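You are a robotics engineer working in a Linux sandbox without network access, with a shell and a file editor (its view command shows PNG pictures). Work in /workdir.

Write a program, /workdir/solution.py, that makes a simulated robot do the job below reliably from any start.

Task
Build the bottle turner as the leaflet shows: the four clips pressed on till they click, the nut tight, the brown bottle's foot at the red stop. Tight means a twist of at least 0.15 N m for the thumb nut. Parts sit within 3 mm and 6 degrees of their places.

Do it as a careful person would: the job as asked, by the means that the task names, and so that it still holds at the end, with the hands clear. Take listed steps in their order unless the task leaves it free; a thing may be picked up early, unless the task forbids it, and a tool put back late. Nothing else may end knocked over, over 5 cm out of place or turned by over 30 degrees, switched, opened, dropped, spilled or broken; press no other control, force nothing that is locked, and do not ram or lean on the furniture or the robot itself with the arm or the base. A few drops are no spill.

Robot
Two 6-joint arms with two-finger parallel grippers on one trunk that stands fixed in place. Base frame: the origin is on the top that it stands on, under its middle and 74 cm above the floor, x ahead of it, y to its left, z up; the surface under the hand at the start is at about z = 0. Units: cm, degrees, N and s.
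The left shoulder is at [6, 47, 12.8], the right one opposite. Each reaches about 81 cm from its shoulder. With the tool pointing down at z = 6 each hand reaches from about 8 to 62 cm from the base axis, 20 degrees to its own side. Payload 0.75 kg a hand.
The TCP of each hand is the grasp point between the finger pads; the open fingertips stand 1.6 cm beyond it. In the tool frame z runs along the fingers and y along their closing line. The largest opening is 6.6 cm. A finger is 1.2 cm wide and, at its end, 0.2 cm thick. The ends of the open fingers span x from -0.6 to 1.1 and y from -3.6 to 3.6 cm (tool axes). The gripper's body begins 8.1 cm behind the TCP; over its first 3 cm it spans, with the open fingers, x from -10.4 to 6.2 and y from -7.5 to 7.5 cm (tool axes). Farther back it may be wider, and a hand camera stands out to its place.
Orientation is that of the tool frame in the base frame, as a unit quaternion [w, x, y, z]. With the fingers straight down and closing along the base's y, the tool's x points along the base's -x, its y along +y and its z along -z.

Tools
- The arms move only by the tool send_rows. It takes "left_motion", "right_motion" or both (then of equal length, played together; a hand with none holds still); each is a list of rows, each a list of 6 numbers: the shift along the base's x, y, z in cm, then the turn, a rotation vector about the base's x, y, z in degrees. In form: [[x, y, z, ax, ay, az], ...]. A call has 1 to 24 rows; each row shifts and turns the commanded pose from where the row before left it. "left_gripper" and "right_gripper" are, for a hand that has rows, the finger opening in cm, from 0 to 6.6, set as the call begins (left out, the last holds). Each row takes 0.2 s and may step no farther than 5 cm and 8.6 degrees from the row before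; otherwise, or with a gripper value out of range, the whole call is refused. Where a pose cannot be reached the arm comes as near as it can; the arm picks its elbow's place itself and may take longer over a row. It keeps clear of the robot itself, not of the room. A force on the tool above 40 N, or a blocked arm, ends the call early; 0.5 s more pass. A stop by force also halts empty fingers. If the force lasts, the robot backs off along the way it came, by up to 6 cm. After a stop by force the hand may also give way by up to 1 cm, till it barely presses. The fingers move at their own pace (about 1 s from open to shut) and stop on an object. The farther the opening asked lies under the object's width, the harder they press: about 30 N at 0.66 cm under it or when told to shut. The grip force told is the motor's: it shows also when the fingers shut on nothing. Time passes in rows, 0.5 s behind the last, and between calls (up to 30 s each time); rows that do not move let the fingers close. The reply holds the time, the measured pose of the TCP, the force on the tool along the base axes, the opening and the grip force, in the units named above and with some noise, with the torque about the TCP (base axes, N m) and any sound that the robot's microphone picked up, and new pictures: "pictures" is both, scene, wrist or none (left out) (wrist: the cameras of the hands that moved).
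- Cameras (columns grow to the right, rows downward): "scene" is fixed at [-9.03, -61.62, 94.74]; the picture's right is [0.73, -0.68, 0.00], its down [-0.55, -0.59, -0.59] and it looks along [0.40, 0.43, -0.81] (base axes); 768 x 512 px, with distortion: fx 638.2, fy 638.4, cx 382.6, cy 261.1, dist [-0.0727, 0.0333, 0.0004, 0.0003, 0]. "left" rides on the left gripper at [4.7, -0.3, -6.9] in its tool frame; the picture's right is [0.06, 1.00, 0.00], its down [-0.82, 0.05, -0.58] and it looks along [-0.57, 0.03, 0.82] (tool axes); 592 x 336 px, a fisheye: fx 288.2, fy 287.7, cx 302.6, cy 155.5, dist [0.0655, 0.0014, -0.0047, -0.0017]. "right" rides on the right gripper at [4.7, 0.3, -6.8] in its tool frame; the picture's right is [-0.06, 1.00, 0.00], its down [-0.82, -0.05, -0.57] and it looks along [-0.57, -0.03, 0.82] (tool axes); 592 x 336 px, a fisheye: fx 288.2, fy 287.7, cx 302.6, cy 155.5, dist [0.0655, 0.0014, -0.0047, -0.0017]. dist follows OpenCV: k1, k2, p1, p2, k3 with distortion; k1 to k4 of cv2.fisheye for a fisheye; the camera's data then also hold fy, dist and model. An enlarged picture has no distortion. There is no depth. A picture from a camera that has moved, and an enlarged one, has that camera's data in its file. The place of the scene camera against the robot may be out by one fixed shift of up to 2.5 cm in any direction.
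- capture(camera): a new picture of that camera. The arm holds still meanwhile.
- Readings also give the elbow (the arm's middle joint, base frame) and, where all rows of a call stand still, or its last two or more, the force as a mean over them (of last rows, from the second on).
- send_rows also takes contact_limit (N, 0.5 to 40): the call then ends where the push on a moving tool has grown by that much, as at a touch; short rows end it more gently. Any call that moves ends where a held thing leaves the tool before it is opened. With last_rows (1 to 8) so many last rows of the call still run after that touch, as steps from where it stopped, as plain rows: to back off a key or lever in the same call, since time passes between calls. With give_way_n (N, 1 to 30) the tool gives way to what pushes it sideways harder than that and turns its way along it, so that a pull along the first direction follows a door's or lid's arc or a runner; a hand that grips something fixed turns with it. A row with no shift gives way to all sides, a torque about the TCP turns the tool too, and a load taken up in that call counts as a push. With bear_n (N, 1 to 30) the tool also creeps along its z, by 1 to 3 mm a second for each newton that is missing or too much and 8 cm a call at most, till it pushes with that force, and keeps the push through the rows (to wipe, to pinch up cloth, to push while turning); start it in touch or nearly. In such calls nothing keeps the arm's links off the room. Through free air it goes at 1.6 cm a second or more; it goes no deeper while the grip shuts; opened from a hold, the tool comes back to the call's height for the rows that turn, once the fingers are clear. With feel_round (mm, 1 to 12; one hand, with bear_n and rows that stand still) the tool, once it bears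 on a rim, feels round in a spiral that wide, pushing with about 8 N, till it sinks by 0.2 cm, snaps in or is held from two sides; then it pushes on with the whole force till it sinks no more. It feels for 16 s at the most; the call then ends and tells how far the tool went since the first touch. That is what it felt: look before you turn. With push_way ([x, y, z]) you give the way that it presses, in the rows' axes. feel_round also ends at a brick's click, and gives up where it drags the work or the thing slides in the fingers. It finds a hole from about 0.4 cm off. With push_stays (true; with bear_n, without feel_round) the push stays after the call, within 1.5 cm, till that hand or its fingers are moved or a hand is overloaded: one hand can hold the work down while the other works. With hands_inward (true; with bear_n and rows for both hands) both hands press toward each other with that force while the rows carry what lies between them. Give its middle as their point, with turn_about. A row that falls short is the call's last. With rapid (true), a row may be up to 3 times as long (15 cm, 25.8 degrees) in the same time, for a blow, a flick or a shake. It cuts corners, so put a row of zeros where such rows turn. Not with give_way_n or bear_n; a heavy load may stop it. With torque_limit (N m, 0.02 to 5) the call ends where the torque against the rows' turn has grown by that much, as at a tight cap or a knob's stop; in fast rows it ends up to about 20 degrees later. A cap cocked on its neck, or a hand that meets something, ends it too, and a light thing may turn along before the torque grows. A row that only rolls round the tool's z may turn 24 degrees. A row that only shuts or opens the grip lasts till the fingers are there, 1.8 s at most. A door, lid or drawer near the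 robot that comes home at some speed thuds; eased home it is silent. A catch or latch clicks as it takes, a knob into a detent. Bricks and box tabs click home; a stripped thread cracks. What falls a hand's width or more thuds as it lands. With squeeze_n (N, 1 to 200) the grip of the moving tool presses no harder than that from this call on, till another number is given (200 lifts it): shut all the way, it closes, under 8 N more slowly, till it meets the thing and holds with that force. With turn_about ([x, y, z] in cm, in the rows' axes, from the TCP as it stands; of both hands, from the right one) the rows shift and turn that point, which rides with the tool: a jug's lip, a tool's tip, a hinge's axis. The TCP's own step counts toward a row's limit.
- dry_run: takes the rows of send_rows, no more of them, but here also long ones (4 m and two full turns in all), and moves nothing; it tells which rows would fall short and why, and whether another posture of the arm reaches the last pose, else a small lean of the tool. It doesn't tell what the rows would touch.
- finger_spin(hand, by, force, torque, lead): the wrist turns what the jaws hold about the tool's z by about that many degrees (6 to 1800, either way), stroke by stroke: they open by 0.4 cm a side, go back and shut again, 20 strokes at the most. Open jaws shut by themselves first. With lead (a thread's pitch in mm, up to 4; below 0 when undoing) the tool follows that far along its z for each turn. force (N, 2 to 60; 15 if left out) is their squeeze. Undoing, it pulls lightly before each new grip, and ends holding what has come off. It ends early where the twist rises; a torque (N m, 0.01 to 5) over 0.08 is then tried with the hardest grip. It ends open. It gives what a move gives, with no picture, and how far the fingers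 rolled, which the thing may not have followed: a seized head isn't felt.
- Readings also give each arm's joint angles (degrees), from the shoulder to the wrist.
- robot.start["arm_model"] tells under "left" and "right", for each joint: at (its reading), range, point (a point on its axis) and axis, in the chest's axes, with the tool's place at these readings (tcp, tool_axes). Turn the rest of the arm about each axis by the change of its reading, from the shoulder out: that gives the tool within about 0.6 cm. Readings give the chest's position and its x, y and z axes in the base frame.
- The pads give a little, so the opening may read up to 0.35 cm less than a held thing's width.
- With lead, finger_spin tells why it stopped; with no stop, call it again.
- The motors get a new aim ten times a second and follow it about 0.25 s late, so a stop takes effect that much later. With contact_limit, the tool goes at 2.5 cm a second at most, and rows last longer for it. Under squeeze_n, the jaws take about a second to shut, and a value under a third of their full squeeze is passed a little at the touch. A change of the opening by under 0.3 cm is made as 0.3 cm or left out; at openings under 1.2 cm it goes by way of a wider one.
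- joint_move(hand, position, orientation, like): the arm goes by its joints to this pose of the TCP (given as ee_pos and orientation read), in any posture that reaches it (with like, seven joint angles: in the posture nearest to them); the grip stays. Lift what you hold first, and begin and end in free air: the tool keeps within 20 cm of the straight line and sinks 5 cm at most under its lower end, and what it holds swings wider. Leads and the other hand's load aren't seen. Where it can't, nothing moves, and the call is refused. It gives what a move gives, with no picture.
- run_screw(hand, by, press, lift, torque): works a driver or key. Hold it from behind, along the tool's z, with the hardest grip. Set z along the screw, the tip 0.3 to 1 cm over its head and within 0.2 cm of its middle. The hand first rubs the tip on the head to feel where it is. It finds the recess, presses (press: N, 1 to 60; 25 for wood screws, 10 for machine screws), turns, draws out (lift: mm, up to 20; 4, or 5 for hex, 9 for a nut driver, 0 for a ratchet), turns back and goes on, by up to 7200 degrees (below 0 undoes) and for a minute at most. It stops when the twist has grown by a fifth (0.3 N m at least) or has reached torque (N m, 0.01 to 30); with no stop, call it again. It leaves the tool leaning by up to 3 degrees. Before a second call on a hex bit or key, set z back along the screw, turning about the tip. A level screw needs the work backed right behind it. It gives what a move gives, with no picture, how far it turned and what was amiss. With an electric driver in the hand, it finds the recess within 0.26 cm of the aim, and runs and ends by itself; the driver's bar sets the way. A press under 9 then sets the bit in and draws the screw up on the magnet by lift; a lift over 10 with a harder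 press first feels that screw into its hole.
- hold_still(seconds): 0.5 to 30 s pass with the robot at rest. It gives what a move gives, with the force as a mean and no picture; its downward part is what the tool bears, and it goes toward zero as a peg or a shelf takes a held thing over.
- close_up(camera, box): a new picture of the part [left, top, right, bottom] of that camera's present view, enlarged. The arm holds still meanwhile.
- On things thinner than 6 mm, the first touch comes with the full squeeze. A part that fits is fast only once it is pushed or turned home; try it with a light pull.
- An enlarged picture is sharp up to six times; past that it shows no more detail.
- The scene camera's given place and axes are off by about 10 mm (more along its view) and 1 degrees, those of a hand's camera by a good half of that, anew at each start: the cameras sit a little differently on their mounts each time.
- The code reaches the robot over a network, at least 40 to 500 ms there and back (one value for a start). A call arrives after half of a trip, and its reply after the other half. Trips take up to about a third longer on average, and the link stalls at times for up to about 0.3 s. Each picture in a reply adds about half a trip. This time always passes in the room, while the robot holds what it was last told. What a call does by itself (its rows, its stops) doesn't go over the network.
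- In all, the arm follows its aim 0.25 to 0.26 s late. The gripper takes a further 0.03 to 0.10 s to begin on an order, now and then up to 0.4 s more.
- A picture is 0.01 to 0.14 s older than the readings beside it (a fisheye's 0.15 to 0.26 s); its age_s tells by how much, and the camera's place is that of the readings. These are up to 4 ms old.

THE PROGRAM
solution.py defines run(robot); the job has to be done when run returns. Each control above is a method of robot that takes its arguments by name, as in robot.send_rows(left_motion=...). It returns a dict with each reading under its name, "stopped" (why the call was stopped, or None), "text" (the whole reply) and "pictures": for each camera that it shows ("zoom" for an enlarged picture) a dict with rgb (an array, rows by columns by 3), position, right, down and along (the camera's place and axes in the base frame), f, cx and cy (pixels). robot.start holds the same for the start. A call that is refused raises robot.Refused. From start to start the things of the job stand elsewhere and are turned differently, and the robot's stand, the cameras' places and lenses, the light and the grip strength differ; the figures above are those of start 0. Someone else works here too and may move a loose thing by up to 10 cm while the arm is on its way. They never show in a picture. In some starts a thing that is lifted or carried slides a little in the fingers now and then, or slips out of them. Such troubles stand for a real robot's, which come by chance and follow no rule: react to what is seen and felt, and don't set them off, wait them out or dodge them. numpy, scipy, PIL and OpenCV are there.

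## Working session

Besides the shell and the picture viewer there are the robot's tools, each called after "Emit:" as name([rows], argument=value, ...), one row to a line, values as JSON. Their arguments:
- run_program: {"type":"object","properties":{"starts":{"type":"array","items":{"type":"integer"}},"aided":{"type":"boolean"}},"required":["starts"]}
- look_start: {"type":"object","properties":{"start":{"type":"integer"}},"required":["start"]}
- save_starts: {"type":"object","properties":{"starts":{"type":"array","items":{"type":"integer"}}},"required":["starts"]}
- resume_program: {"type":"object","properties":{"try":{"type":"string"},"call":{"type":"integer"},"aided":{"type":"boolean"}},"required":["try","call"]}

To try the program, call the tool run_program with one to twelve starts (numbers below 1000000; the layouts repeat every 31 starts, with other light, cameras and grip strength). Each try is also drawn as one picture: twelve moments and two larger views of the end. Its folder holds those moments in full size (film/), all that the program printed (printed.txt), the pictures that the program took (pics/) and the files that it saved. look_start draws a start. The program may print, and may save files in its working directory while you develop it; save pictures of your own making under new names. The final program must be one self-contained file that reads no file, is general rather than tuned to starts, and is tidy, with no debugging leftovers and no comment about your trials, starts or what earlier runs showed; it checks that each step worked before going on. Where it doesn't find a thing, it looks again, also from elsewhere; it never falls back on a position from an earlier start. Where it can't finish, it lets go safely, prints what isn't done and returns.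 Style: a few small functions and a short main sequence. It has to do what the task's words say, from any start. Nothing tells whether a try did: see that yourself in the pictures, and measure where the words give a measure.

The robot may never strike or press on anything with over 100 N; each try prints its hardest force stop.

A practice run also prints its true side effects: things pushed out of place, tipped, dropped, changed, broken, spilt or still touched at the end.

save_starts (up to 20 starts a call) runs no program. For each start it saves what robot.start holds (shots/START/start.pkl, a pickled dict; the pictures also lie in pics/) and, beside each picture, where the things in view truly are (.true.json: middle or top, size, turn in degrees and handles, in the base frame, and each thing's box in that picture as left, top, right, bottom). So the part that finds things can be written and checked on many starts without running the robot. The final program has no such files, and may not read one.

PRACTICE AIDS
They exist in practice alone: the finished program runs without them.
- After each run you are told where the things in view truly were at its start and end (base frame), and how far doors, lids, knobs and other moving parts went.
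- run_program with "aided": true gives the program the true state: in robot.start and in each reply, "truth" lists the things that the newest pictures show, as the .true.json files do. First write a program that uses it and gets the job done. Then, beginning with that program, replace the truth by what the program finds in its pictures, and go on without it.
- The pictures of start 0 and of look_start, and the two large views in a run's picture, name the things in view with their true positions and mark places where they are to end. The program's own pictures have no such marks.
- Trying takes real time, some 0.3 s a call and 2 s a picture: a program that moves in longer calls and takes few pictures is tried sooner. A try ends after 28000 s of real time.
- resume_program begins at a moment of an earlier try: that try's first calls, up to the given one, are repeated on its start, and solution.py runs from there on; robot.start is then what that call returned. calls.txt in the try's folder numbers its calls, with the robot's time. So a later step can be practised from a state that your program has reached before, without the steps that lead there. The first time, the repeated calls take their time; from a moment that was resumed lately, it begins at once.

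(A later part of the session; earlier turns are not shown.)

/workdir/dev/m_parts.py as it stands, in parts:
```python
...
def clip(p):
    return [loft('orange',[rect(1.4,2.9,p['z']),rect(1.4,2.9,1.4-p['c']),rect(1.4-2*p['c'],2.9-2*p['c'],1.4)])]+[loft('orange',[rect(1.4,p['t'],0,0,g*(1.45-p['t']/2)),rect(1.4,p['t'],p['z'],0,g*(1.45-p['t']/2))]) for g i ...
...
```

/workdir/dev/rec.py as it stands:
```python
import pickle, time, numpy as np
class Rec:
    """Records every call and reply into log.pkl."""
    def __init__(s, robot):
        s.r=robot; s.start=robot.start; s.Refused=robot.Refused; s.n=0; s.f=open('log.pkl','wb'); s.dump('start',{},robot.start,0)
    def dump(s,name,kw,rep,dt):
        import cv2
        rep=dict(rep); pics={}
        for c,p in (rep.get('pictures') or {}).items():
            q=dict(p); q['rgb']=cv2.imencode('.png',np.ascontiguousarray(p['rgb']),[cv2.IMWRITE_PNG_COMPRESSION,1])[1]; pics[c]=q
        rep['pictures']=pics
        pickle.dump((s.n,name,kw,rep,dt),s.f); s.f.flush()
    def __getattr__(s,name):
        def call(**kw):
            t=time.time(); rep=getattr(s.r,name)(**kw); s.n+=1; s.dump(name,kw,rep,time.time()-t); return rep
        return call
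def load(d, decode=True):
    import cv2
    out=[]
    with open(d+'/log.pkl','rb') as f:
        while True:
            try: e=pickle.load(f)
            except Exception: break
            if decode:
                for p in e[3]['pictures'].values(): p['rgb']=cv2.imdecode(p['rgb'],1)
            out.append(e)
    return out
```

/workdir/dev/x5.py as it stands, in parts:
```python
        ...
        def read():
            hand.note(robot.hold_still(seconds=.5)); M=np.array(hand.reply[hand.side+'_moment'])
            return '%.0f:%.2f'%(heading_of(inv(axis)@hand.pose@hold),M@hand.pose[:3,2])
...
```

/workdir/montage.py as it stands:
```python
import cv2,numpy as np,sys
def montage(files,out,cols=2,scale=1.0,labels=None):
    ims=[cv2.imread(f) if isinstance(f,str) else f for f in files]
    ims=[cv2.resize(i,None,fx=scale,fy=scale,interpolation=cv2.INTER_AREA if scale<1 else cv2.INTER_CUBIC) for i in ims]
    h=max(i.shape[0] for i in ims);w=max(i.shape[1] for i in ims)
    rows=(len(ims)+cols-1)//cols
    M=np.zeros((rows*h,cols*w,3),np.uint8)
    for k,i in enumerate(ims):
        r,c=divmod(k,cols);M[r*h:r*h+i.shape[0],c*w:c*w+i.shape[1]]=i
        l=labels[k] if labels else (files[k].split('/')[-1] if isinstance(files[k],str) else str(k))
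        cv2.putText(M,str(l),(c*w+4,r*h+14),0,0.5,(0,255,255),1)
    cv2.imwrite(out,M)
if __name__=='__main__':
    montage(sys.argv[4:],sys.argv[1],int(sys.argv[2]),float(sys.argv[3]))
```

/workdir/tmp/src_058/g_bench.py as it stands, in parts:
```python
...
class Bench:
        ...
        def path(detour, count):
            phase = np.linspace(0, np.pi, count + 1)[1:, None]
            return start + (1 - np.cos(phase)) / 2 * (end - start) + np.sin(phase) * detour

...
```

```bash
cd /workdir; ls runs/059_start203 | head; ls runs/059_start203/pics | wc -l; cat runs/059_start203/printed.txt | head -20; grep -n -iE "snap|click|force|stopped|slip|slid" runs/059_start203/calls.txt | cut -c1-220 | head -40; sed -n 1,5p runs/059_start203/calls.txt | cut -c1-300; cat dev/show.py
```

```text
calls.txt
film
film.png
pics
printed.txt
solution.py
236
Setback: the clip isn't where it was.
Setback: a clip didn't click.
Setback: a clip didn't click.
Setback: a clip didn't click.
Setback: a clip didn't click.
Setback: a clip didn't click.
Setback: a clip didn't click.
Setback: a clip didn't click.
Setback: a clip didn't click.
Not done: a clip didn't click. Still to fit: bottle, hopper, hopper post, hopper arm, thumb nut, catch pan
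1 0.8 s joint_move
2 3.4 s send_rows
3 4.3 s joint_move
4 9.9 s send_rows
5 14.1 s send_rows
"""show.py run first last : montage of the close-ups between two calls, and a list of the calls"""
from tools import *
log=load('../runs/'+sys.argv[1]); a,b=int(sys.argv[2]),int(sys.argv[3]); ims=[];lab=[]
for n,name,kw,rep,dt in log[a:b+1]:
    if name=='close_up': ims.append(np.ascontiguousarray(rep['pictures']['zoom']['rgb'][:,:,::-1])); lab.append(str(n))
    elif len(sys.argv)>4:
        side=sys.argv[4]; print(n,name,len(kw.get(side+'_motion',[])),{k:v for k,v in kw.items() if 'motion' not in k and k not in('position','orientation')},rep.get(side+'_ee_pos'),rep.get(side+'_ft_force'),rep.get(side+'_gripper_width'),rep.get('stopped') or '',[l for l in rep['text'].split('\n') if 'heard' in l or 'reach' in l or 'short' in l] or '')
if ims: montage(ims,'../tmp/m.png',min(len(ims),4),min(1,2.6/min(len(ims),4)),lab)
```

```bash
cd /workdir && cat src/c_parts.py src/f_hand.py
```

```text
# ---------------------------------------------------------------- the hand and the parts


def fingers(width):
    pieces = []
    for way in (1, -1):
        sections = [(-8, -2.7, 2.6, 0.9, 3.0), (-5.5, -2.8, 3.0, 0.7, 2.9), (-3, -1.86, 1.69, 0.45, 2.16),
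                    (1.55, -0.21, 0.78, 0, 0.165)]
        rings = [rect(x1 - x0, y1 - y0, z, (x0 + x1) / 2, way * (width + y0 + y1) / 2) for z, x0, x1, y0, y1 in sections]
        pieces += [loft("", rings[:3]), loft("black", rings[2:])]
    return pieces


class Kind:
    """A kind of thing: its shape and colour, how it lies ready, and how it is gripped.

    rest is its height when it lies ready, and tumbles are the poses that it may come to after a fall;
    symmetry is the turn about z that leaves it as it was; each grip is a point, a heading and a width,
    and spare grips only serve to move it on the table;
    depth is how far it goes down into its seat, on a slant along its x or through the entry poses,
    under at most that push, and till it is no higher than floor;
    play is its shift and turn there, and leeway how far aside, how high and how tilted it may seem;
    anchor is the height at which it bears the next part;
    support is what it lies ready on.
    """

    def __init__(self, name, *pieces, step=0.15, colour="", rest=0, tumbles=(), symmetry=180, grips=(), spare_grips=(),
                 depth=1.2, slant=0, entry=(), push=16, floor=-0.5, play=(0.04, 1), leeway=(0.3, 0.3, 5), anchor=0, support=()):
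        self.name, self.shape, self.colour, self.rests = name, Shape(step, *pieces), colour, [at(rest), *tumbles]
        self.symmetry, self.grips, self.spare_grips = symmetry, list(grips), list(spare_grips)
        self.depth, self.slant, self.entry, self.push, self.floor = depth, slant, entry, push, floor
        self.play, self.leeway, self.anchor = play, leeway, anchor
        self.turns = [about_z(turn) for turn in range(0, 360, symmetry)]
        self.support = support and Kind("support", *support, step=2)


def at(z, turn=(0, 0, 0)):
    return frame((0, 0, z), turn)


BLOCK_HOLES = [(3.4, 0.6), (3.4, -4.6), (-13.4, 0.6), (-13.4, -4.6)]
STAND = [turned("", [(7, -0.5), (7, 2)])]
BASE = Kind("base",
            loft("", [rect(32, 16, z, radius=0.8) for z in (0, 2.4)]),
            loft("", [rect(4.2, 3.8, z, 7.8, 5.5, 0.3) for z in (2.4, 4.6)]),
            rim("lit wood", rect(32, 16, 2.4, radius=0.8), hole=False),
            rim("lit wood", rect(4.2, 3.8, 4.6, 7.8, 5.5, 0.3), hole=False),
            *(rim("lit wood", ring) for ring in [rect(1.46, 2.26, 2.4, x, y) for x, y in BLOCK_HOLES] + [
                circle(1.48, 2.4, -11, -2), rect(9.12, 5.72, 2.4, 10, -2), rect(2.26, 1.86, 4.6, 7.8, 5.5)]),
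            step=0.25, colour="wood", symmetry=360)
PEG = Kind("stop peg", turned("any", [(1.4, 0), (1.4, 5.8)]), turned("red", [(1.8, 5.8), (1.8, 8.25), (1.5, 8.4)]),
           colour="red", rest=0.5, tumbles=[at(0.7, (0, 88, 0))], symmetry=20, grips=[((0, 0, 6.7), 0, 1.8)], support=STAND)
BLOCK = Kind("bearing block", loft("green", [rect(1.3, 2.1, 0), rect(1.4, 2.2, 0.05), rect(1.4, 2.2, 3.8)]),
             *(loft("green", [rect(1.4, 0.665, z, 0, way * 0.7675) for z in (3.8, 4.79)] + [rect(1.4, 0.41, 5, 0, way * 0.8)])
               for way in (1, -1)),
             colour="green", tumbles=[at(0.7, (0, 90, 0)), at(1.1, (90, 0, 0))],
             grips=[((0, 0, 3), 0, 2.2), ((0, 0, 3), 90, 1.4)], anchor=4.2)
ROLLER = Kind("roller", turned("black", [(2.65, -7.6), (2.8, -7.52), (2.8, 7.52), (2.65, 7.6)], ALONG_X),
              turned("any", [(0.8, -9.1), (0.8, 9.1)], ALONG_X),
              step=0.3, colour="black", rest=2.3, tumbles=[at(1.4)], grips=[((0, 0, -0.45), 0, 2.8)], depth=2.2,
              support=[box("", (-10.5, -5, -2.3), (10.5, 5, -1.6)), box("", (7.8, -5, -1.6), (9.1, 5, 0.5)),
                       box("", (-9.1, -5, -1.6), (-7.8, 5, 0.5))])
CLIP = Kind("clip", loft("orange", [rect(1.4, 2.9, 1.1), rect(1.4, 2.9, 1.35), rect(1.3, 2.8, 1.4)]),
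            box("orange", (-0.7, 1.12, 0), (0.7, 1.45, 1.1)), box("orange", (-0.7, -1.45, 0), (0.7, -1.12, 1.1)),
            colour="orange", tumbles=[at(0.7, (0, 90, 0)), at(1.4, (0, 180, 0)), at(1.45, (90, 0, 0))],
            grips=[((0, 0, 0.8), 0, 2.9)], depth=1.1, push=4, floor=0.15,
            play=((0.25, 0.08, 0.1), 2), leeway=(0.65, 0.3, 5), anchor=1.4,
            spare_grips=[((0, y, 0.85), 90 + skew, 1.4) for y in (-0.75, 0.75) for skew in (0, 18, -18, 34, -34)]
            + [((0, 0, 0.85), skew, 2.9) for skew in (12, -12)])
POST = Kind("hopper post", box("lit brown", (-1.1, -0.9, 0), (1.1, 0.9, 11.6)),
            loft("any", [rect(1.2, 1.2, 11.6), rect(1.2, 1.2, 12.55), rect(0.9, 0.9, 12.7)]),
            turned("any", [(0.6, 12.7), (0.6, 13.28), (0.48, 13.4)]),
            colour="brown", rest=0.5, tumbles=[at(1.1, (0, 90, 0)), at(0.9, (90, 0, 0))],
            grips=[((0, 0, 8.5), 0, 1.8), ((0, 0, 8.5), 90, 2.2)], depth=3.4,
            anchor=12.2, support=STAND)
PAN = Kind("catch pan", loft("", [rect(9, 5.6, z, radius=0.43) for z in (0, 3)]),
           rim("white", rect(9, 5.6, 3, radius=0.43), hole=False), rim("white", rect(8.44, 5.04, 3, radius=0.2)),
           colour="white", grips=[((0, 0, 2.1), 0, 5.6)],
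           entry=[frame((-0.3, -0.25, 2.1), (-4, 5, 0)), frame((-0.3, -0.25, 1.42), (-4, 5, 0)),
                  frame((-0.3, 0.22, 1.35), (-4, 5, 0)), frame((-0.3, 0.15, 1), (0, 5, 0)),
                  frame((0.25, 0.1, 1), (0, 5, 0)), frame((0.2, 0.05, 0.6))])
BOTTLE = Kind("bottle",
              turned("glass", [(4.6, -10), (5.06, -9.95), (5.45, -9.82), (5.71, -9.63), (5.8, -9.4), (5.8, 0.57),
                               (5.47, 1.32), (2.91, 3.5), (2.5, 8.6), (2.6, 10)], ALONG_X),
              band("blue", 5.59, 1.13, -1), band("blue", 4.13, 2.49, 1),
              step=0.3, colour="glass", rest=3.7, tumbles=[at(2.9)], symmetry=360,
              grips=[((-2, 0, -0.5), turn, 5.8) for turn in (0, 180)], depth=3.85, slant=0.2, push=4, floor=0.7,
              leeway=(0.5, 0.9, 5), support=[box("", (-11.5, -4, -3.7), (1, 4, -2.8))])
ARM = Kind("hopper arm", loft("blue", [rect(3, 10.7, z, 0, -3.85, 0.6) for z in (-0.6, 0.6)]),
           rim("lit blue", rect(1.3, 1.3, 0.6)), rim("lit blue", circle(1.95, 0.6, 0, -7.5)),
           colour="blue", rest=0.6, symmetry=360, grips=[((0, -0.5, 0.15), turn, 3) for turn in (90, 270)],
           spare_grips=[((0, y, 0.15), turn, 3) for y in (-4, -7) for turn in (90, 270)], depth=2,
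           play=(0.15, (5, 1, 3)), leeway=(0.3, 0.3, 11))
NUT = Kind("thumb nut", turned("lit yellow", [(2.58, 0), (2.53, 1.33)]),
           turned("lit yellow", [(1.06, 1.53), (1.32, 1.68), (0.96, 1.82), (0.4, 1.9)]),
           colour="yellow", tumbles=[at(1.28, (0, 90, 0))], symmetry=20,
           grips=[((0, 0, 0.95), 0, 2.5)], depth=0.2, push=4, leeway=(0.45, 0.5, 5))
HOPPER = Kind("hopper", turned("yellow", [(0.9, 0), (0.9, 1)]), turned("yellow", [(1.8, 1), (1.8, 2.6)]),
              turned("yellow", [(2.8, 2.6), (5, 4.8), (5, 6.4)]),
              colour="yellow", rest=0.5, tumbles=[at(0.4, (0, 66, 0))], symmetry=20,
              grips=[((0, 0, 5.3), 0, 5)], depth=2, push=4, floor=0.1, leeway=(0.6, 0.5, 5), support=STAND)
LEAFLET = Kind("leaflet", loft("paper", [rect(0.2, 42.2, z) for z in (0, 30.3)], about_y(30)), step=0.5)
EASEL = Kind("easel", loft("", [rect(20, 45, 0, 8.8), rect(3, 45, 27.5, 16)]), step=3)
PEDESTAL = Kind("pedestal", turned("", [(20.8, 0), (23, 3), (23, 6), (21.4, 10), (15, 12), (12, 18)]), step=5)
POLE = Kind("pole", turned("", [(10, 0), (10, 60)]), step=20)


# ---------------------------------------------------------------- the hands and their cameras


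WIDE, NEAR = [60, 0, 540, 336], [110, 0, 490, 336]  # parts of a hand camera's view
OPEN = 6.6
BODY = np.concatenate([np.stack(np.meshgrid(*(np.linspace(a, b, int((b - a) / 2.2) + 2) for a, b in spans)), -1).reshape(-1, 3)
                       for spans in [((-3.2, 3.2), (-8, 8), (-11.5, -7.6)), ((2.5, 6.7), (-1.7, 1.7), (-10.5, -7.4)),
                                     ((-13.5, -4), (-3.1, 3.1), (-15, -7.6)), ((-4.5, 4.5), (-3.5, 3.5), (-22, -13))]])
ELBOW = circle(14, 0)[::4]


@lru_cache(None)
def finger_shape(width, step=0.1):
    return Shape(step, *fingers(width))


def camera_pose(data):
    return from_axes([data["right"], data["down"], data["along"]], data["position"])


class Hand(Arm):
    """An arm with its gripper and camera; its poses are corrected by the joints' offsets."""

    def __init__(self, robot, side):
        super().__init__(robot, side)
        self.sign = 1 if side == "left" else -1
        self.offsets = np.zeros(6)
        self.told_mount = self.mount = inv(self.reading) @ camera_pose(robot.start["pictures"][side])
        self.cast = self.load = self.hold = self.held_width = None

    @property
    def pose(self):
        return self.forward(self.joints + self.offsets)[2]

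    def solve(self, pose):
        return self.inverse(pose, 13) - self.offsets

    def send(self, rows, **options):
        super().send(rows, **options)
        if self.load and self.width < self.held_width - 1:
            thing, self.load = self.load, None
            print("LOST", thing.kind.name, (self.pose @ self.hold)[:3, 3], self.reply["stopped"], self.heard)
            thing.pose = self.pose @ self.hold
            thing.lose()
            raise Setback(f"the {thing.kind.name} slipped out of the fingers")

    def strain(self, joints):
        """A cost that grows near the joints' limits and the arm's singular postures."""
        low, high = np.maximum(self.limits[0], [-175, -175, 14, -175, 8, -175]), self.limits[1]
        room = np.minimum(joints - low, high - joints)
        if room.min() < 2:
            return np.inf
        return np.sum(np.clip(1 - room / [25, 15, 30, 25, 25, 25], 0, 1) ** 2) + (joints[5] / 400) ** 2

    def points(self, joints, width):
        """Points on the hand, under the forearm and round the elbow."""
        elbow, wrist, tool = self.forward(joints + self.offsets)
        forearm = np.linspace(elbow[:3, 3], wrist[:3, 3], 12) - [0, 0, 4]
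        return np.r_[apply(tool, np.r_[finger_shape(round(width, 1), 0.7).points, BODY]), forearm, elbow[:3, 3] + ELBOW]

    def look(self, pose=None):
        """A wide picture, or a narrower one if this pose lies well within it and no big load fills it."""
        near = (pose is not None and unit((inv(self.pose @ self.mount) @ pose)[:3, 3])[2] > 0.88
                and not (self.load and self.width > 4))
        reply = self.robot.close_up(camera=self.side, box=NEAR if near else WIDE)
        self.listen(reply)
        data = reply["pictures"]["zoom"]
        self.joints = self.inverse(camera_pose(data) @ inv(self.told_mount))
        if self.cast is None:
            self.cast = colour_cast(data)
            self.find_mount(Picture(data, self.mount, self.cast))
        picture = Picture(data, self.pose @ self.mount, self.cast)
        picture.fingers = [(finger_shape(round(self.width, 1)), self.pose)]
        if self.load:
            picture.fingers.append((self.load.kind.shape, self.sight_load(picture)))
        return picture

    def find_mount(self, picture):
        """Measure where the camera sits against the open fingers."""
        cov = spread(np.eye(4), self.mount, (0.35, 0.35, 0.5), 0.6)
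        found = max((fit(picture, finger_shape(OPEN), frame(self.mount[:3, 2] * depth), cov)
                     for depth in (-1.8, -0.9, 0, 0.9, 1.8)), key=lambda each: each.score)
        found = fit(picture, finger_shape(OPEN), found.pose, cov)
        if found.share > 0.7:
            self.mount = inv(found.pose) @ self.mount

    def sight_load(self, picture):
        """Measure how the load sits in the fingers; it may have slid down or turned."""
        def attempt(drop, shift, turn):
            guess = moved(self.pose @ self.hold, (0, 0, -drop))
            cov = spread(guess, self.pose @ frame(PAD), (shift, 0.08, shift), (1, turn, 1.5))
            return fit(picture, self.load.kind.shape, guess, cov, picture.fingers)

        found = attempt(0, 0.15, 2)
        drops = (0.3, 1.1, 1.9, 2.7) if self.load.kind.shape.high[2] > 4 else (0.3,)
        slid = max((attempt(drop, 0.4, 8) for drop in drops), key=lambda each: each.score)
        print("held %.2f %.2f %d" % (found.score, slid.score, found.seen), gap(self.hold, inv(self.pose) @ found.pose), gap(found.pose, slid.pose) if slid.score > found.score + 0.03 else "")
        self.load.pose = (slid if slid.score > found.score + 0.07 else found).pose
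        self.hold = inv(self.pose) @ self.load.pose
        return self.load.pose

    def grip(self, width):
        self.send(np.zeros((2, 6)), squeeze_n=200, width=width)

    def glide(self, pose, step=1.0, **options):
        """Go to a pose in a straight line."""
        start, way = self.pose, gap(self.pose, pose)
        count = int(max(np.linalg.norm(way[:3]) / step, np.linalg.norm(way[3:]) / 4)) + 1
        parts = np.minimum(np.arange(1, count + 2) / count, 1)
        self.follow([self.solve(moved(start, part * way[:3], part * way[3:])) for part in parts], **options)

    def settle(self, pose, within, point=PAD, upright=0.6):
        """Go to a pose, and correct it till this point of the tool stands at its place; upright weighs the height."""
        for k in range(4):
            miss = apply(pose, point) - apply(self.pose, point)
            if np.linalg.norm(miss * [1, 1, upright]) < within and abs(gap(self.pose, pose)[3:]).max() < 1:
                break
            self.glide(pose)
            if self.reply["stopped"] or k > 0 and np.linalg.norm(gap(self.pose, pose)[:3]) > 0.8:
                raise Setback("the hand was held up on its way")
        print("  settle", k, apply(pose, point) - apply(self.pose, point))
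```

View /workdir/runs/059_start203/film.png

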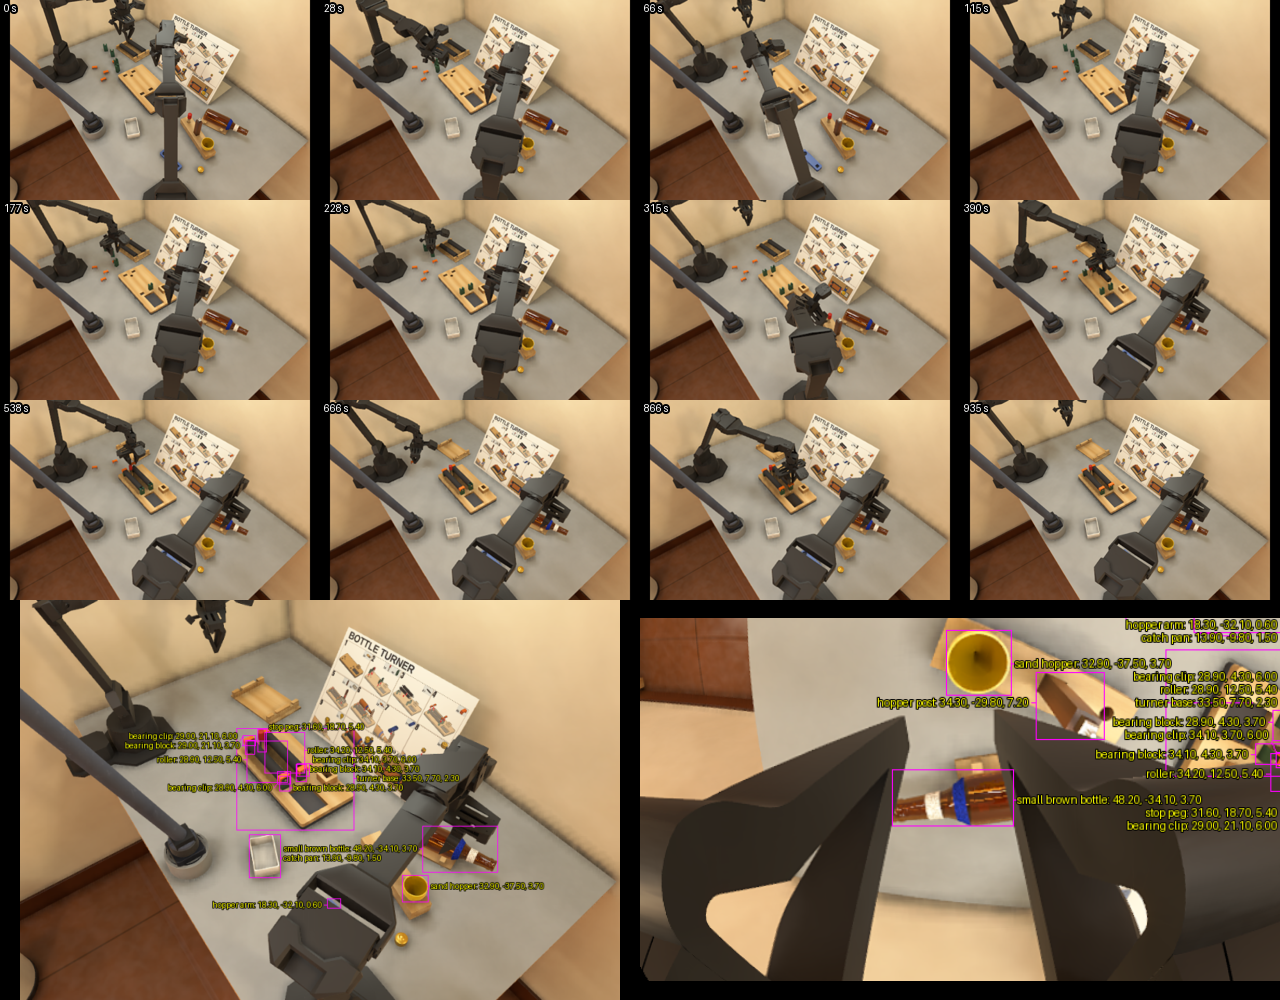

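```bash
cd /workdir && ls runs/059_start203/pics | grep png | tail -50 | tr '\n' ' '; sed -n 425,500p runs/059_start203/calls.txt | tr '\n' ';' ; cat dev/tools.py | head -40
```

```text
319_zoom.png 323_zoom.png 326_zoom.png 328_zoom.png 341_zoom.png 343_zoom.png 351_zoom.png 353_zoom.png 355_zoom.png 363_zoom.png 366_zoom.png 369_zoom.png 371_zoom.png 383_zoom.png 387_zoom.png 390_zoom.png 392_zoom.png 401_zoom.png 403_zoom.png 405_zoom.png 412_zoom.png 415_zoom.png 418_zoom.png 420_zoom.png 433_zoom.png 435_zoom.png 444_zoom.png 452_zoom.png 454_zoom.png 463_zoom.png 465_zoom.png 467_zoom.png 478_zoom.png 481_zoom.png 484_zoom.png 486_zoom.png 503_zoom.png 505_zoom.png 522_zoom.png 524_zoom.png 539_zoom.png 541_zoom.png 558_zoom.png 560_zoom.png 574_zoom.png 576_zoom.png 592_zoom.png 594_zoom.png 609_zoom.png 611_zoom.png 425 712.6 s send_rows;426 714.3 s send_rows;427 715.2 s send_rows;428 716.0 s send_rows;429 716.9 s send_rows;430 718.5 s send_rows;431 719.4 s send_rows;432 721.1 s send_rows;433 721.3 s close_up;434 723.0 s send_rows;435 725.3 s send_rows;436 725.5 s close_up;437 727.1 s joint_move;438 729.5 s send_rows;439 729.6 s close_up;440 731.6 s send_rows;441 731.8 s close_up;442 733.5 s send_rows;443 734.7 s send_rows;444 735.8 s send_rows;445 737.4 s send_rows;446 739.1 s send_rows;447 740.8 s send_rows;448 742.4 s send_rows;449 744.2 s send_rows;450 745.9 s send_rows;451 747.1 s send_rows;452 748.1 s send_rows;453 750.2 s send_rows;454 752.3 s send_rows;455 753.6 s joint_move;456 756.4 s send_rows;457 756.6 s close_up;458 758.6 s send_rows;459 758.7 s close_up;460 760.3 s send_rows;461 761.4 s send_rows;462 762.5 s send_rows;463 764.2 s send_rows;464 765.8 s send_rows;465 767.5 s send_rows;466 769.2 s send_rows;467 770.9 s send_rows;468 773.0 s send_rows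;469 774.1 s send_rows;470 775.2 s send_rows;471 777.3 s send_rows;472 779.4 s send_rows;473 780.5 s joint_move;474 783.1 s send_rows;475 783.3 s close_up;476 785.2 s send_rows;477 785.4 s close_up;478 786.9 s send_rows;479 788.0 s send_rows;480 789.0 s send_rows;481 790.7 s send_rows;482 792.4 s send_rows;483 794.1 s send_rows;484 795.8 s send_rows;485 797.6 s send_rows;486 798.8 s send_rows;487 799.9 s send_rows;488 802.0 s send_rows;489 804.0 s send_rows;490 805.2 s joint_move;491 807.7 s send_rows;492 807.8 s close_up;493 809.7 s send_rows;494 809.8 s close_up;495 811.5 s send_rows;496 812.5 s send_rows;497 813.6 s send_rows;498 815.3 s send_rows;499 817.0 s send_rows;500 818.7 s send_rows;import sys; sys.path.insert(0,'/workdir')
import core, vis, numpy as np, cv2
from core import *
from rec import load
from montage import montage
from col import white
np.set_printoptions(precision=2,suppress=True,linewidth=200)
def tw(T): return gap(np.eye(4),T)
def campose(p): return from_axes([p['right'],p['down'],p['along']],p['position'])
def zooms(d):
    log=load(d); st=log[0][3]; cast={c:white(vis.Picture(st['pictures'][c]))[[0,2]] for c in ('left','right','scene')}
    out=[];last=st
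    for n,name,kw,rep,dt in log:
        if 'left_ee_pos' in rep: last=rep
        if name=='close_up':
            p=rep['pictures']['zoom']; P=Picture(p,campose(p),cast[kw['camera']]); P.data=p; P.side=kw['camera']; P.r=last; P.n=n; out.append(P)
    return st,out
def overlay(P,items,scale=1,crop=False):
    im=cv2.resize(np.ascontiguousarray(P.data['rgb'][:,:,::-1]),None,fx=scale,fy=scale,interpolation=cv2.INTER_CUBIC); allu=[]
    for it in items:
        o=Outline(P,it[0],it[1],it[2] if len(it)>2 else ())
        if not len(o.pixels): continue
        off,cl=o.offsets(P,3); allu.append(o.pixels)
        for p,f,c in zip(o.pixels,off,cl):
            col=(0,255,0) if c>.7 and abs(f)<1.5 else (255,255,0) if c>.3 and abs(f)<1.5 else (255,0,255)
            cv2.circle(im,tuple(int(round(((v+.5)*scale-.5)*16)) for v in p),14,col,-1,cv2.LINE_AA,4)
    if crop and allu:
        u=np.concatenate(allu)*scale; c=(u.min(0)+u.max(0))/2; h=(u.max(0)-u.min(0)).max()/2*1.2+10
        im=cv2.warpAffine(im,np.array([[1,0,h-c[0]],[0,1,h-c[1]]])*crop/2/h,(crop,crop),flags=cv2.INTER_AREA)
    return im
def old(pieces):
    s=vis.Shape()
    for c,e,so in pieces: s.E.append(e); s.solids+=so; s.tags+=[(c,int(not so))]*len(e)
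    return s
def param_fit(make,par,free,obs,rounds=(8,6,4,3,3),psig=.3):
    """obs: list of dict(P,T,guess,cov,arg,key); poses shared by key. Gauss-Newton over parameters and poses."""
    keys=sorted({o['key'] for o in obs}); par0=dict(par); n=len(free); pose={o['key']:o['T'] for o in obs}; first={o['key']:o for o in obs}
    for reach in rounds:
        cache={}; rows=[]
        for o in obs:
```

```bash
cd /workdir && cat > dev/pm.py <<'E'
"""pm.py RUN first last [cols] [scale]: montage of pics/ by number"""
import sys,glob,cv2,os
from montage import montage
run,a,b=sys.argv[1],int(sys.argv[2]),int(sys.argv[3]); cols=int(sys.argv[4]) if len(sys.argv)>4 else 4
fs=[f for f in sorted(glob.glob('/workdir/runs/%s/pics/*.png'%run),key=lambda f:int(os.path.basename(f).split('_')[0])) if a<=int(os.path.basename(f).split('_')[0])<=b]
montage([cv2.imread(f) for f in fs],'/workdir/tmp/m.png',min(len(fs),cols),float(sys.argv[5]) if len(sys.argv)>5 else min(1,2.8/min(len(fs),cols)),[os.path.basename(f)[:-9] for f in fs])
E
cd dev && python3 pm.py 059_start203 452 505 4; cat ../runs/059_start203/pics/486_zoom.json | head -40 | tr -d '\n ' ; ls ../runs/059_start203/pics | grep 486
```

```text
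{"position":[34.06,8.52,17.21],"right":[0.998,0.0607,-0.0136],"down":[0.0579,-0.8235,0.5643],"along":[0.023,-0.564,-0.8255],"f":345.6,"cx":301.2,"cy":271.7,"age_s":0.249}486_zoom.json
486_zoom.png
```

View /workdir/tmp/m.png

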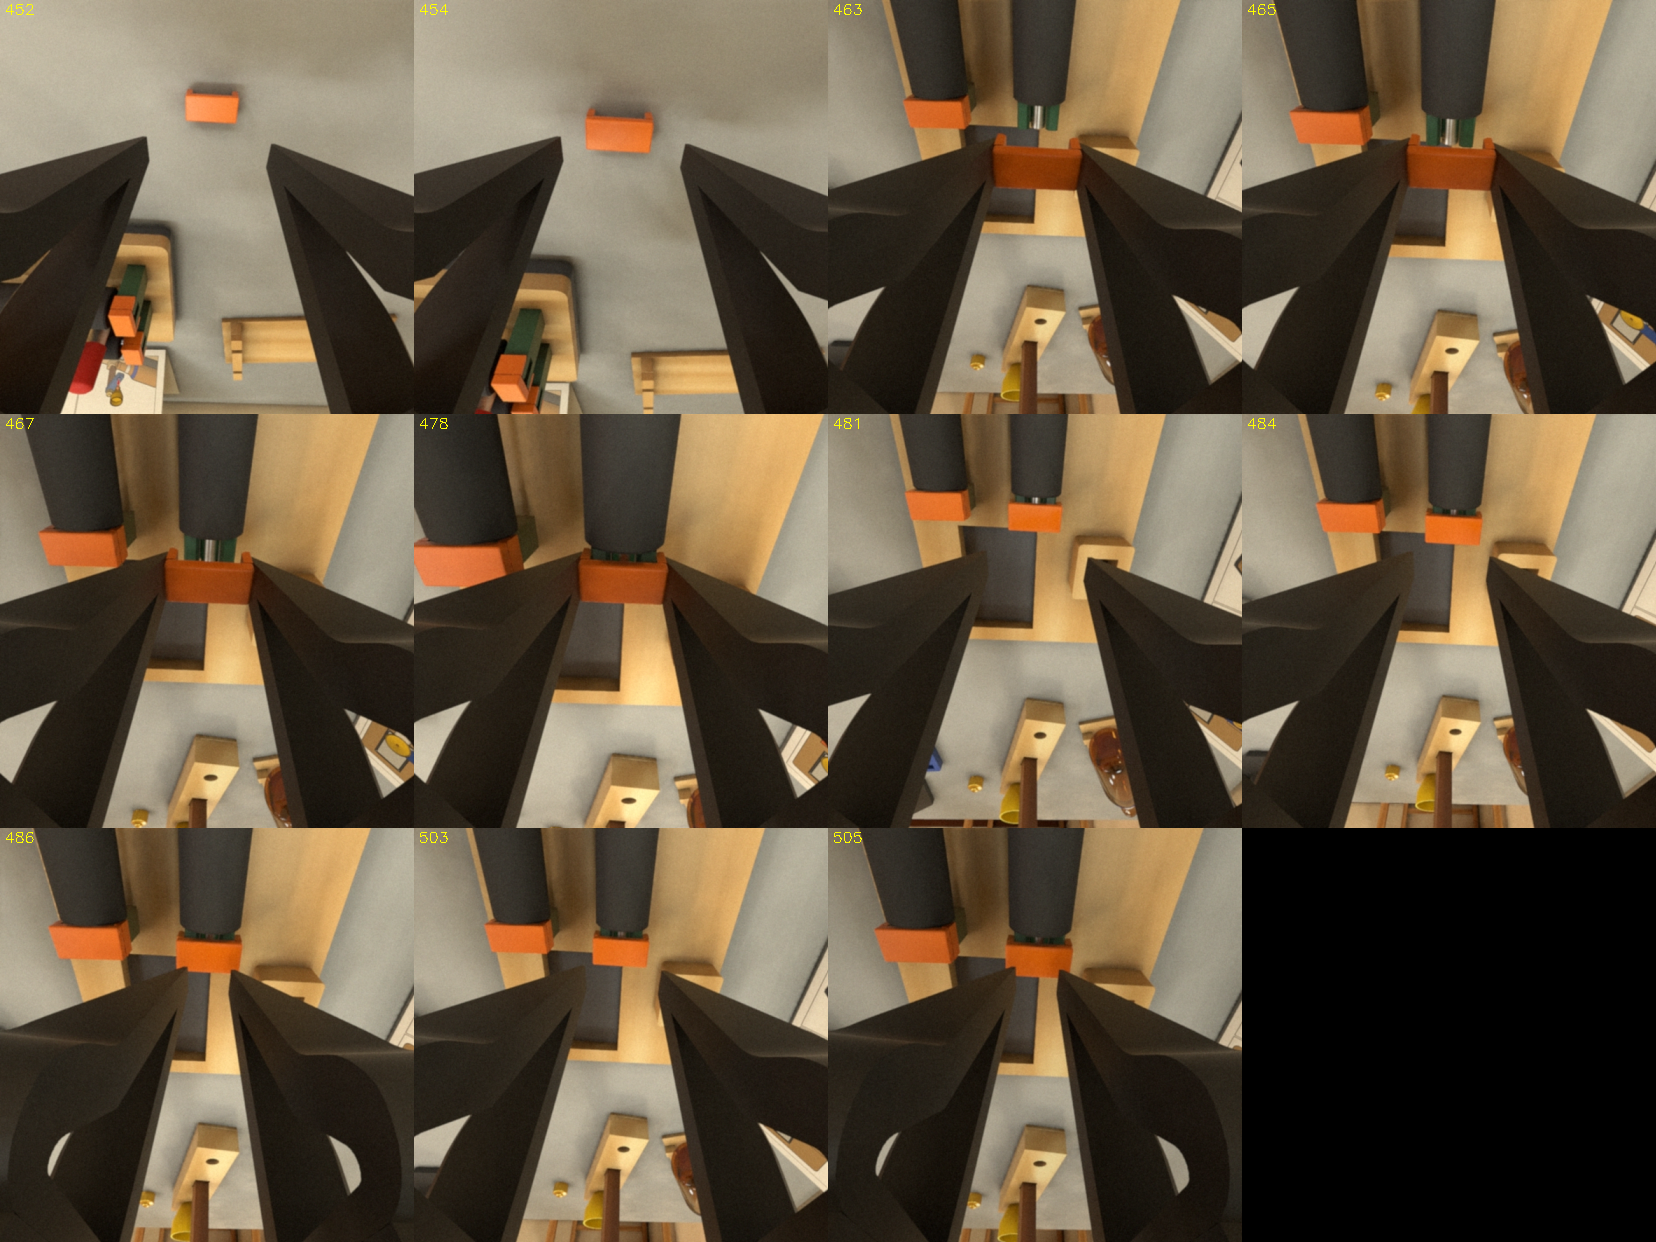

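```bash
cd /workdir/dev && cat > c1.py <<'E'
import glob,re,numpy as np
num=lambda s:[float(x) for x in re.findall(r'-?\d*\.\d*(?:e-?\d+)?|-?\d+',s) if x not in('.','-.')]
rows=[]
for f in sorted(glob.glob('../runs/0[45]*/out.txt')):
    t=open(f).read()
    for m in re.finditer(r'== insert clip.*?(?=\n== (?:take|set|insert)|\Z)',t,re.S):
        b=m.group(0); ins=re.findall(r'^in \[(.*?)\]',b,re.M); fin=re.findall(r'^final .*?\[(.*?)\]',b,re.M)
        if not ins or not fin: continue
        hosts=re.findall(r'^host .*?\[(.*?)\]',b.split('== press')[1],re.M) if '== press' in b else []
        pr=re.findall(r'^  press (\d+)',b,re.M)
        rows.append((f.split('/')[2],np.array(ins[-1].split(),float),np.array(fin[-1].split(),float),[round(float(h.split()[0]),2) for h in hosts],pr[-1] if pr else None,b.count("didn't click"),len(re.findall(r'^  sink',b,re.M))))
print(len(rows))
a=np.array([r[1] for r in rows]); b=np.array([r[2] for r in rows]); np.set_printoptions(precision=2,suppress=True,linewidth=200)
print(a.mean(0),a.std(0),abs(a).max(0)); print(b.mean(0),b.std(0),abs(b).max(0))
for r in sorted(rows,key=lambda r:-max(abs(r[1][0]),abs(r[2][0])))[:22]: print(*r)
print([r[0] for r in rows if r[5]])
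E
python3 c1.py; cat ../src/d_arm.py
```

```text
280
[-0.02 -0.    0.09 -0.06 -0.28 -0.04] [0.08 0.03 0.07 0.3  0.53 0.28] [0.31 0.17 0.3  1.23 3.4  0.95]
[ 0.01 -0.01 -0.09 -0.01 -0.22  0.04] [0.08 0.02 0.11 0.95 0.35 0.64] [0.31 0.12 0.4  8.57 0.92 2.23]
044_start106 [-0.31 -0.03  0.05 -0.96  0.44 -0.48] [ 0.2  -0.02 -0.2  -0.45  0.14 -0.05] [0.04, 0.1] 22 0 6
054_start137 [ 0.04  0.02 -0.01  0.1  -0.14  0.22] [ 0.31  0.04 -0.13  0.8   0.29  0.51] [0.01, 0.02] 27 0 5
058_start159 [ 0.25  0.07  0.01 -0.41 -0.71 -0.15] [ 0.05  0.01 -0.15  0.03 -0.43  0.22] [-0.07, -0.08] 22 0 4
055_start148 [ 0.2   0.02  0.09 -0.44 -0.76 -0.45] [ 0.23  0.01 -0.09 -0.56 -0.35 -0.05] [0.25, 0.3] 27 0 4
045_start109 [-0.03  0.    0.08  0.26 -0.6   0.32] [-0.21  0.01 -0.04  0.51 -0.42  0.79] [0.02, 0.01] 27 0 5
049_start130 [-0.21 -0.02  0.2  -0.22  0.95 -0.11] [-0.07  0.03 -0.21  2.04 -0.02  0.01] [-0.06, -0.07] 22 0 6
054_start137 [ 0.2   0.04  0.02  0.14 -0.    0.24] [-0.01  0.01 -0.03  1.13 -0.18  0.85] [-0.09, -0.08] 22 0 4
046_start121 [-0.07  0.04  0.12 -0.19 -0.31  0.05] [-0.19  0.02  0.03 -0.56 -0.35  0.04] [-0.11, 0.01] 27 0 6
049_start135 [-0.19  0.05  0.3  -0.48  0.4  -0.1 ] [ 0.03 -0.01  0.01 -0.22  0.25  0.23] [-0.0, -0.01] 22 0 5
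055_start176 [-0.02 -0.    0.1  -0.14 -0.7  -0.15] [-0.19 -0.01 -0.05  0.44 -0.34 -0.42] [0.01, 0.01] 22 0 4
058_start164 [-0.06  0.01  0.14  0.58 -0.11  0.1 ] [-0.19 -0.   -0.03 -0.44 -0.31 -0.05] [-0.07, -0.01] 27 0 4
049_start135 [-0.18  0.02  0.27 -0.62  0.73  0.25] [-0.    0.01  0.02 -0.4   0.13 -0.02] [-0.03, -0.05] 22 0 6
054_start140 [-0.18 -0.01  0.04  0.03 -0.86  0.13] [-0.13 -0.02 -0.16 -0.48 -0.14  0.35] [-0.24, -0.27] 22 0 3
058_start160 [-0.06 -0.03 -0.01  0.05 -0.35 -0.13] [ 0.18 -0.01 -0.15 -0.36 -0.5  -0.23] [-0.01, -0.04] 32 0 7
058_start166 [-0.02 -0.02  0.08 -0.04 -0.9  -0.13] [-0.18 -0.   -0.04 -0.84 -0.57  0.48] [-0.03, 0.0] 22 0 5
045_start110 [ 0.01  0.01  0.02 -0.08 -0.44  0.09] [-0.17 -0.01 -0.03  0.48 -0.58  0.12] [0.05, 0.06] 27 0 6
046_start121 [-0.03  0.01  0.13 -0.15 -1.19 -0.04] [-0.17 -0.04 -0.    0.6  -0.39 -0.91] [0.02, 0.04] 22 0 4
049_start125 [-0.04  0.01  0.13  0.33 -0.47  0.32] [-0.17 -0.04 -0.06  0.72 -0.45 -1.64] [-0.02, -0.0] 22 0 5
049_start131 [-0.17  0.04  0.23 -0.51  0.56  0.35] [ 0.01 -0.02  0.04 -1.51  0.3  -0.  ] [0.02, -0.0] 22 0 7
054_start141 [ 0.17 -0.04  0.1   0.45  0.33 -0.04] [ 0.14 -0.02 -0.25  0.13  0.27 -0.28] [0.13, 0.14] 27 0 4
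054_start180 [ 0.17  0.03  0.1  -0.11 -0.11 -0.42] [ 0.11 -0.02 -0.2   0.09 -0.25  0.2 ] [0.02, 0.02] 22 0 5
055_start172 [-0.02  0.02  0.13  0.34 -0.14  0.29] [-0.17 -0.02 -0.1   0.9  -0.59 -0.26] [0.0, 0.03] 27 0 4
[]


# ---------------------------------------------------------------- the arms


GIVE = np.array([0.8, 0.24, 0.23, 1.4, 1.5, 3])  # how many degrees each joint gives under 1 N m
PAD = np.array([0.28, 0, 1.1])  # the point near the fingertips that grips


class Setback(Exception):
    """Something went wrong that a new look and a new try may mend."""


def pointing(place, heading=0, lean=0):
    """A tool pose that points down, then leans its wrist back from the heading, toward its camera."""
    return frame(place) @ about_z(heading) @ about_y(180 - lean)


def drag(joints):
    """By how many degrees each joint sags under its command, and by how many friction holds it back."""
    _, upper, elbow, twist, bend, _ = np.radians(joints)
    fore = upper + elbow
    weight = 0.92 * np.sin(upper) + 0.6 * np.sin(fore)
    sag = [0, 1.3 * weight, 0.37 * np.sin(fore), -0.5 * np.sin(twist) * np.sin(bend) * np.sin(fore),
           0.6 * (np.cos(twist) * np.cos(bend) * np.sin(fore) + np.sin(bend) * np.cos(fore)), 0]
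    return np.array(sag), np.array([0.18, 0.5 + 0.55 * abs(weight), 0.45, 0.2, 0.2, 0.2])


class Arm:
    """One arm's kinematics, and moves that allow for the friction and sag of its joints."""

    def __init__(self, robot, side):
        self.robot, self.side = robot, side
        model = robot.start["arm_model"][side]
        chain = np.array([model["point"][k] for k in (1, 3, 5)] + [model["tcp"]])
        self.shoulder = chain[0] + robot.start["chest position"]
        self.links = np.linalg.norm(np.diff(chain, axis=0), axis=1)
        self.heard = ""
        self.note(robot.start)
        self.limits = np.delete(model["range"], 2, 0).T
        self.limits[:, 1:3] += self.joints[1:3] - np.array(model["at"])[[1, 3]]
        self.command, self.command_known = moved(self.reading, (0, 0, 1)), False
        self.lag = np.zeros((6, 2))  # what drag() misses: a part that is steady and one that goes with the direction
        self.doubt = np.tile(np.diag([0.15, 0.1]) ** 2, (6, 1, 1))

    def forward(self, joints):
        """The poses of the elbow, the wrist and the tool."""
        waist, shoulder, elbow, twist, bend, roll = joints
        upper, fore, hand = (frame((0, 0, length)) for length in self.links)
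        at_elbow = frame(self.shoulder) @ about_z(waist) @ about_y(shoulder) @ upper @ about_y(elbow)
        return at_elbow, at_elbow @ fore, at_elbow @ fore @ about_z(twist) @ about_y(bend) @ about_z(roll) @ hand

    def inverse(self, pose, straightest=0):
        """Joint angles for a tool pose; beyond its reach the elbow is left at its straightest."""
        upper, fore, hand = self.links
        wrist = pose[:3, 3] - hand * pose[:3, 2] - self.shoulder
        elbow = np.arccos(np.clip((wrist @ wrist - upper ** 2 - fore ** 2) / (2 * upper * fore),
                                  -1, np.cos(np.radians(straightest))))
        shoulder = (np.arctan2(np.hypot(*wrist[:2]), wrist[2])
                    - np.arctan2(fore * np.sin(elbow), upper + fore * np.cos(elbow)))
        waist, shoulder, elbow = np.degrees([np.arctan2(wrist[1], wrist[0]), shoulder, elbow])
        rest = (about_z(waist) @ about_y(shoulder + elbow)).T @ pose
        return np.r_[waist, shoulder, elbow, np.degrees([np.arctan2(rest[1, 2], rest[0, 2]),
                                                         np.arccos(np.clip(rest[2, 2], -1, 1)),
                                                         np.arctan2(rest[2, 1], -rest[2, 0])])]

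    def note(self, reply):
        self.reply = reply
        self.reading = frame(reply[self.side + "_ee_pos"])
        self.reading[:3, :3] = Rotation.from_quat(np.roll(reply[self.side + "_orientation"], -1)).as_matrix()
        self.joints = self.inverse(self.reading)
        self.width = reply[self.side + "_gripper_width"]
        self.listen(reply)

    def listen(self, reply):
        self.heard += " ".join(line for line in reply["text"].splitlines() if "heard" in line)

    def slack(self):
        """The command that holds the arm where it is."""
        return self.forward(self.joints - drag(self.joints)[0])[2]

    def yielding(self, joints, push):
        """How far the joints give when the fingertips bear down with this force."""
        heights = [apply(self.forward(joints + step)[2], PAD)[2] for step in np.eye(7, 6) * 0.01]
        return GIVE * push * np.degrees(heights[6] - np.array(heights[:6]))

    def send(self, rows, width=None, **options):
        if width is not None:
            options[self.side + "_gripper"] = float(width)
        for first in range(0, len(rows), 24):
            motion = np.round(rows[first:first + 24], 3).tolist()
            self.note(self.robot.send_rows(**{self.side + "_motion": motion}, **options))
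            for row in motion:
                self.command = moved(self.command, row[:3], row[3:])
            if self.reply["stopped"]:
                self.command, self.command_known = self.slack(), False
                return

    def pin_command(self):
        """In free air, make the commanded pose a known one again."""
        pose = self.slack()
        orientation = np.roll(Rotation.from_matrix(pose[:3, :3]).as_quat(), 1)
        with suppress(self.robot.Refused):
            self.note(self.robot.joint_move(hand=self.side, position=pose[:3, 3].tolist(), orientation=orientation.tolist(),
                                            like=self.reply[self.side + "_joint angles"]))
            self.command, self.command_known = pose, True

    def follow(self, path, free=True, push=0, **options):
        """Go through joint angles, each commanded ahead by the lag expected for its direction; end with a short push down."""
        aims, rows, command, last, way = [], [], self.command, self.joints, np.zeros(6)
        travel = abs(path[-1] - self.joints).max()
        self.lag[:, 0] *= 0.6 if travel > 20 else 1
        for joints in path:
            way, last = np.where(abs(joints - last) > 0.04, np.sign(joints - last), way), joints
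            sag, friction = drag(joints)
            aims.append(joints - sag + self.lag[:, 0] + way * (friction + self.lag[:, 1]))
        if push:
            aims[-1:] = aims[-1] + np.outer([1, 1, 1, 1, 0.5], self.yielding(last, push))
        for aim in aims:
            step = gap(command, self.forward(aim)[2])
            count = int(max(np.linalg.norm(step[:3]) / 4.9, np.linalg.norm(step[3:]) / 8.5)) + 1
            rows += [step / count] * count
            command = moved(command, step[:3], step[3:])
        self.send(rows, **options)
        self.doubt += np.diag([0.08 + 0.003 * min(travel, 30), 0.01]) ** 2
        if free and self.command_known and not self.reply["stopped"]:
            self.learn(way, (last - self.joints).clip(-1, 1))

    def learn(self, way, short):
        for k in np.flatnonzero(way):
            mix = np.array([1, way[k]])
            gain = self.doubt[k] @ mix / (mix @ self.doubt[k] @ mix + 0.1 ** 2)
            self.lag[k] = (self.lag[k] + gain * short[k]).clip(-0.8, 0.8)
            self.doubt[k] -= np.outer(gain, mix @ self.doubt[k])
```

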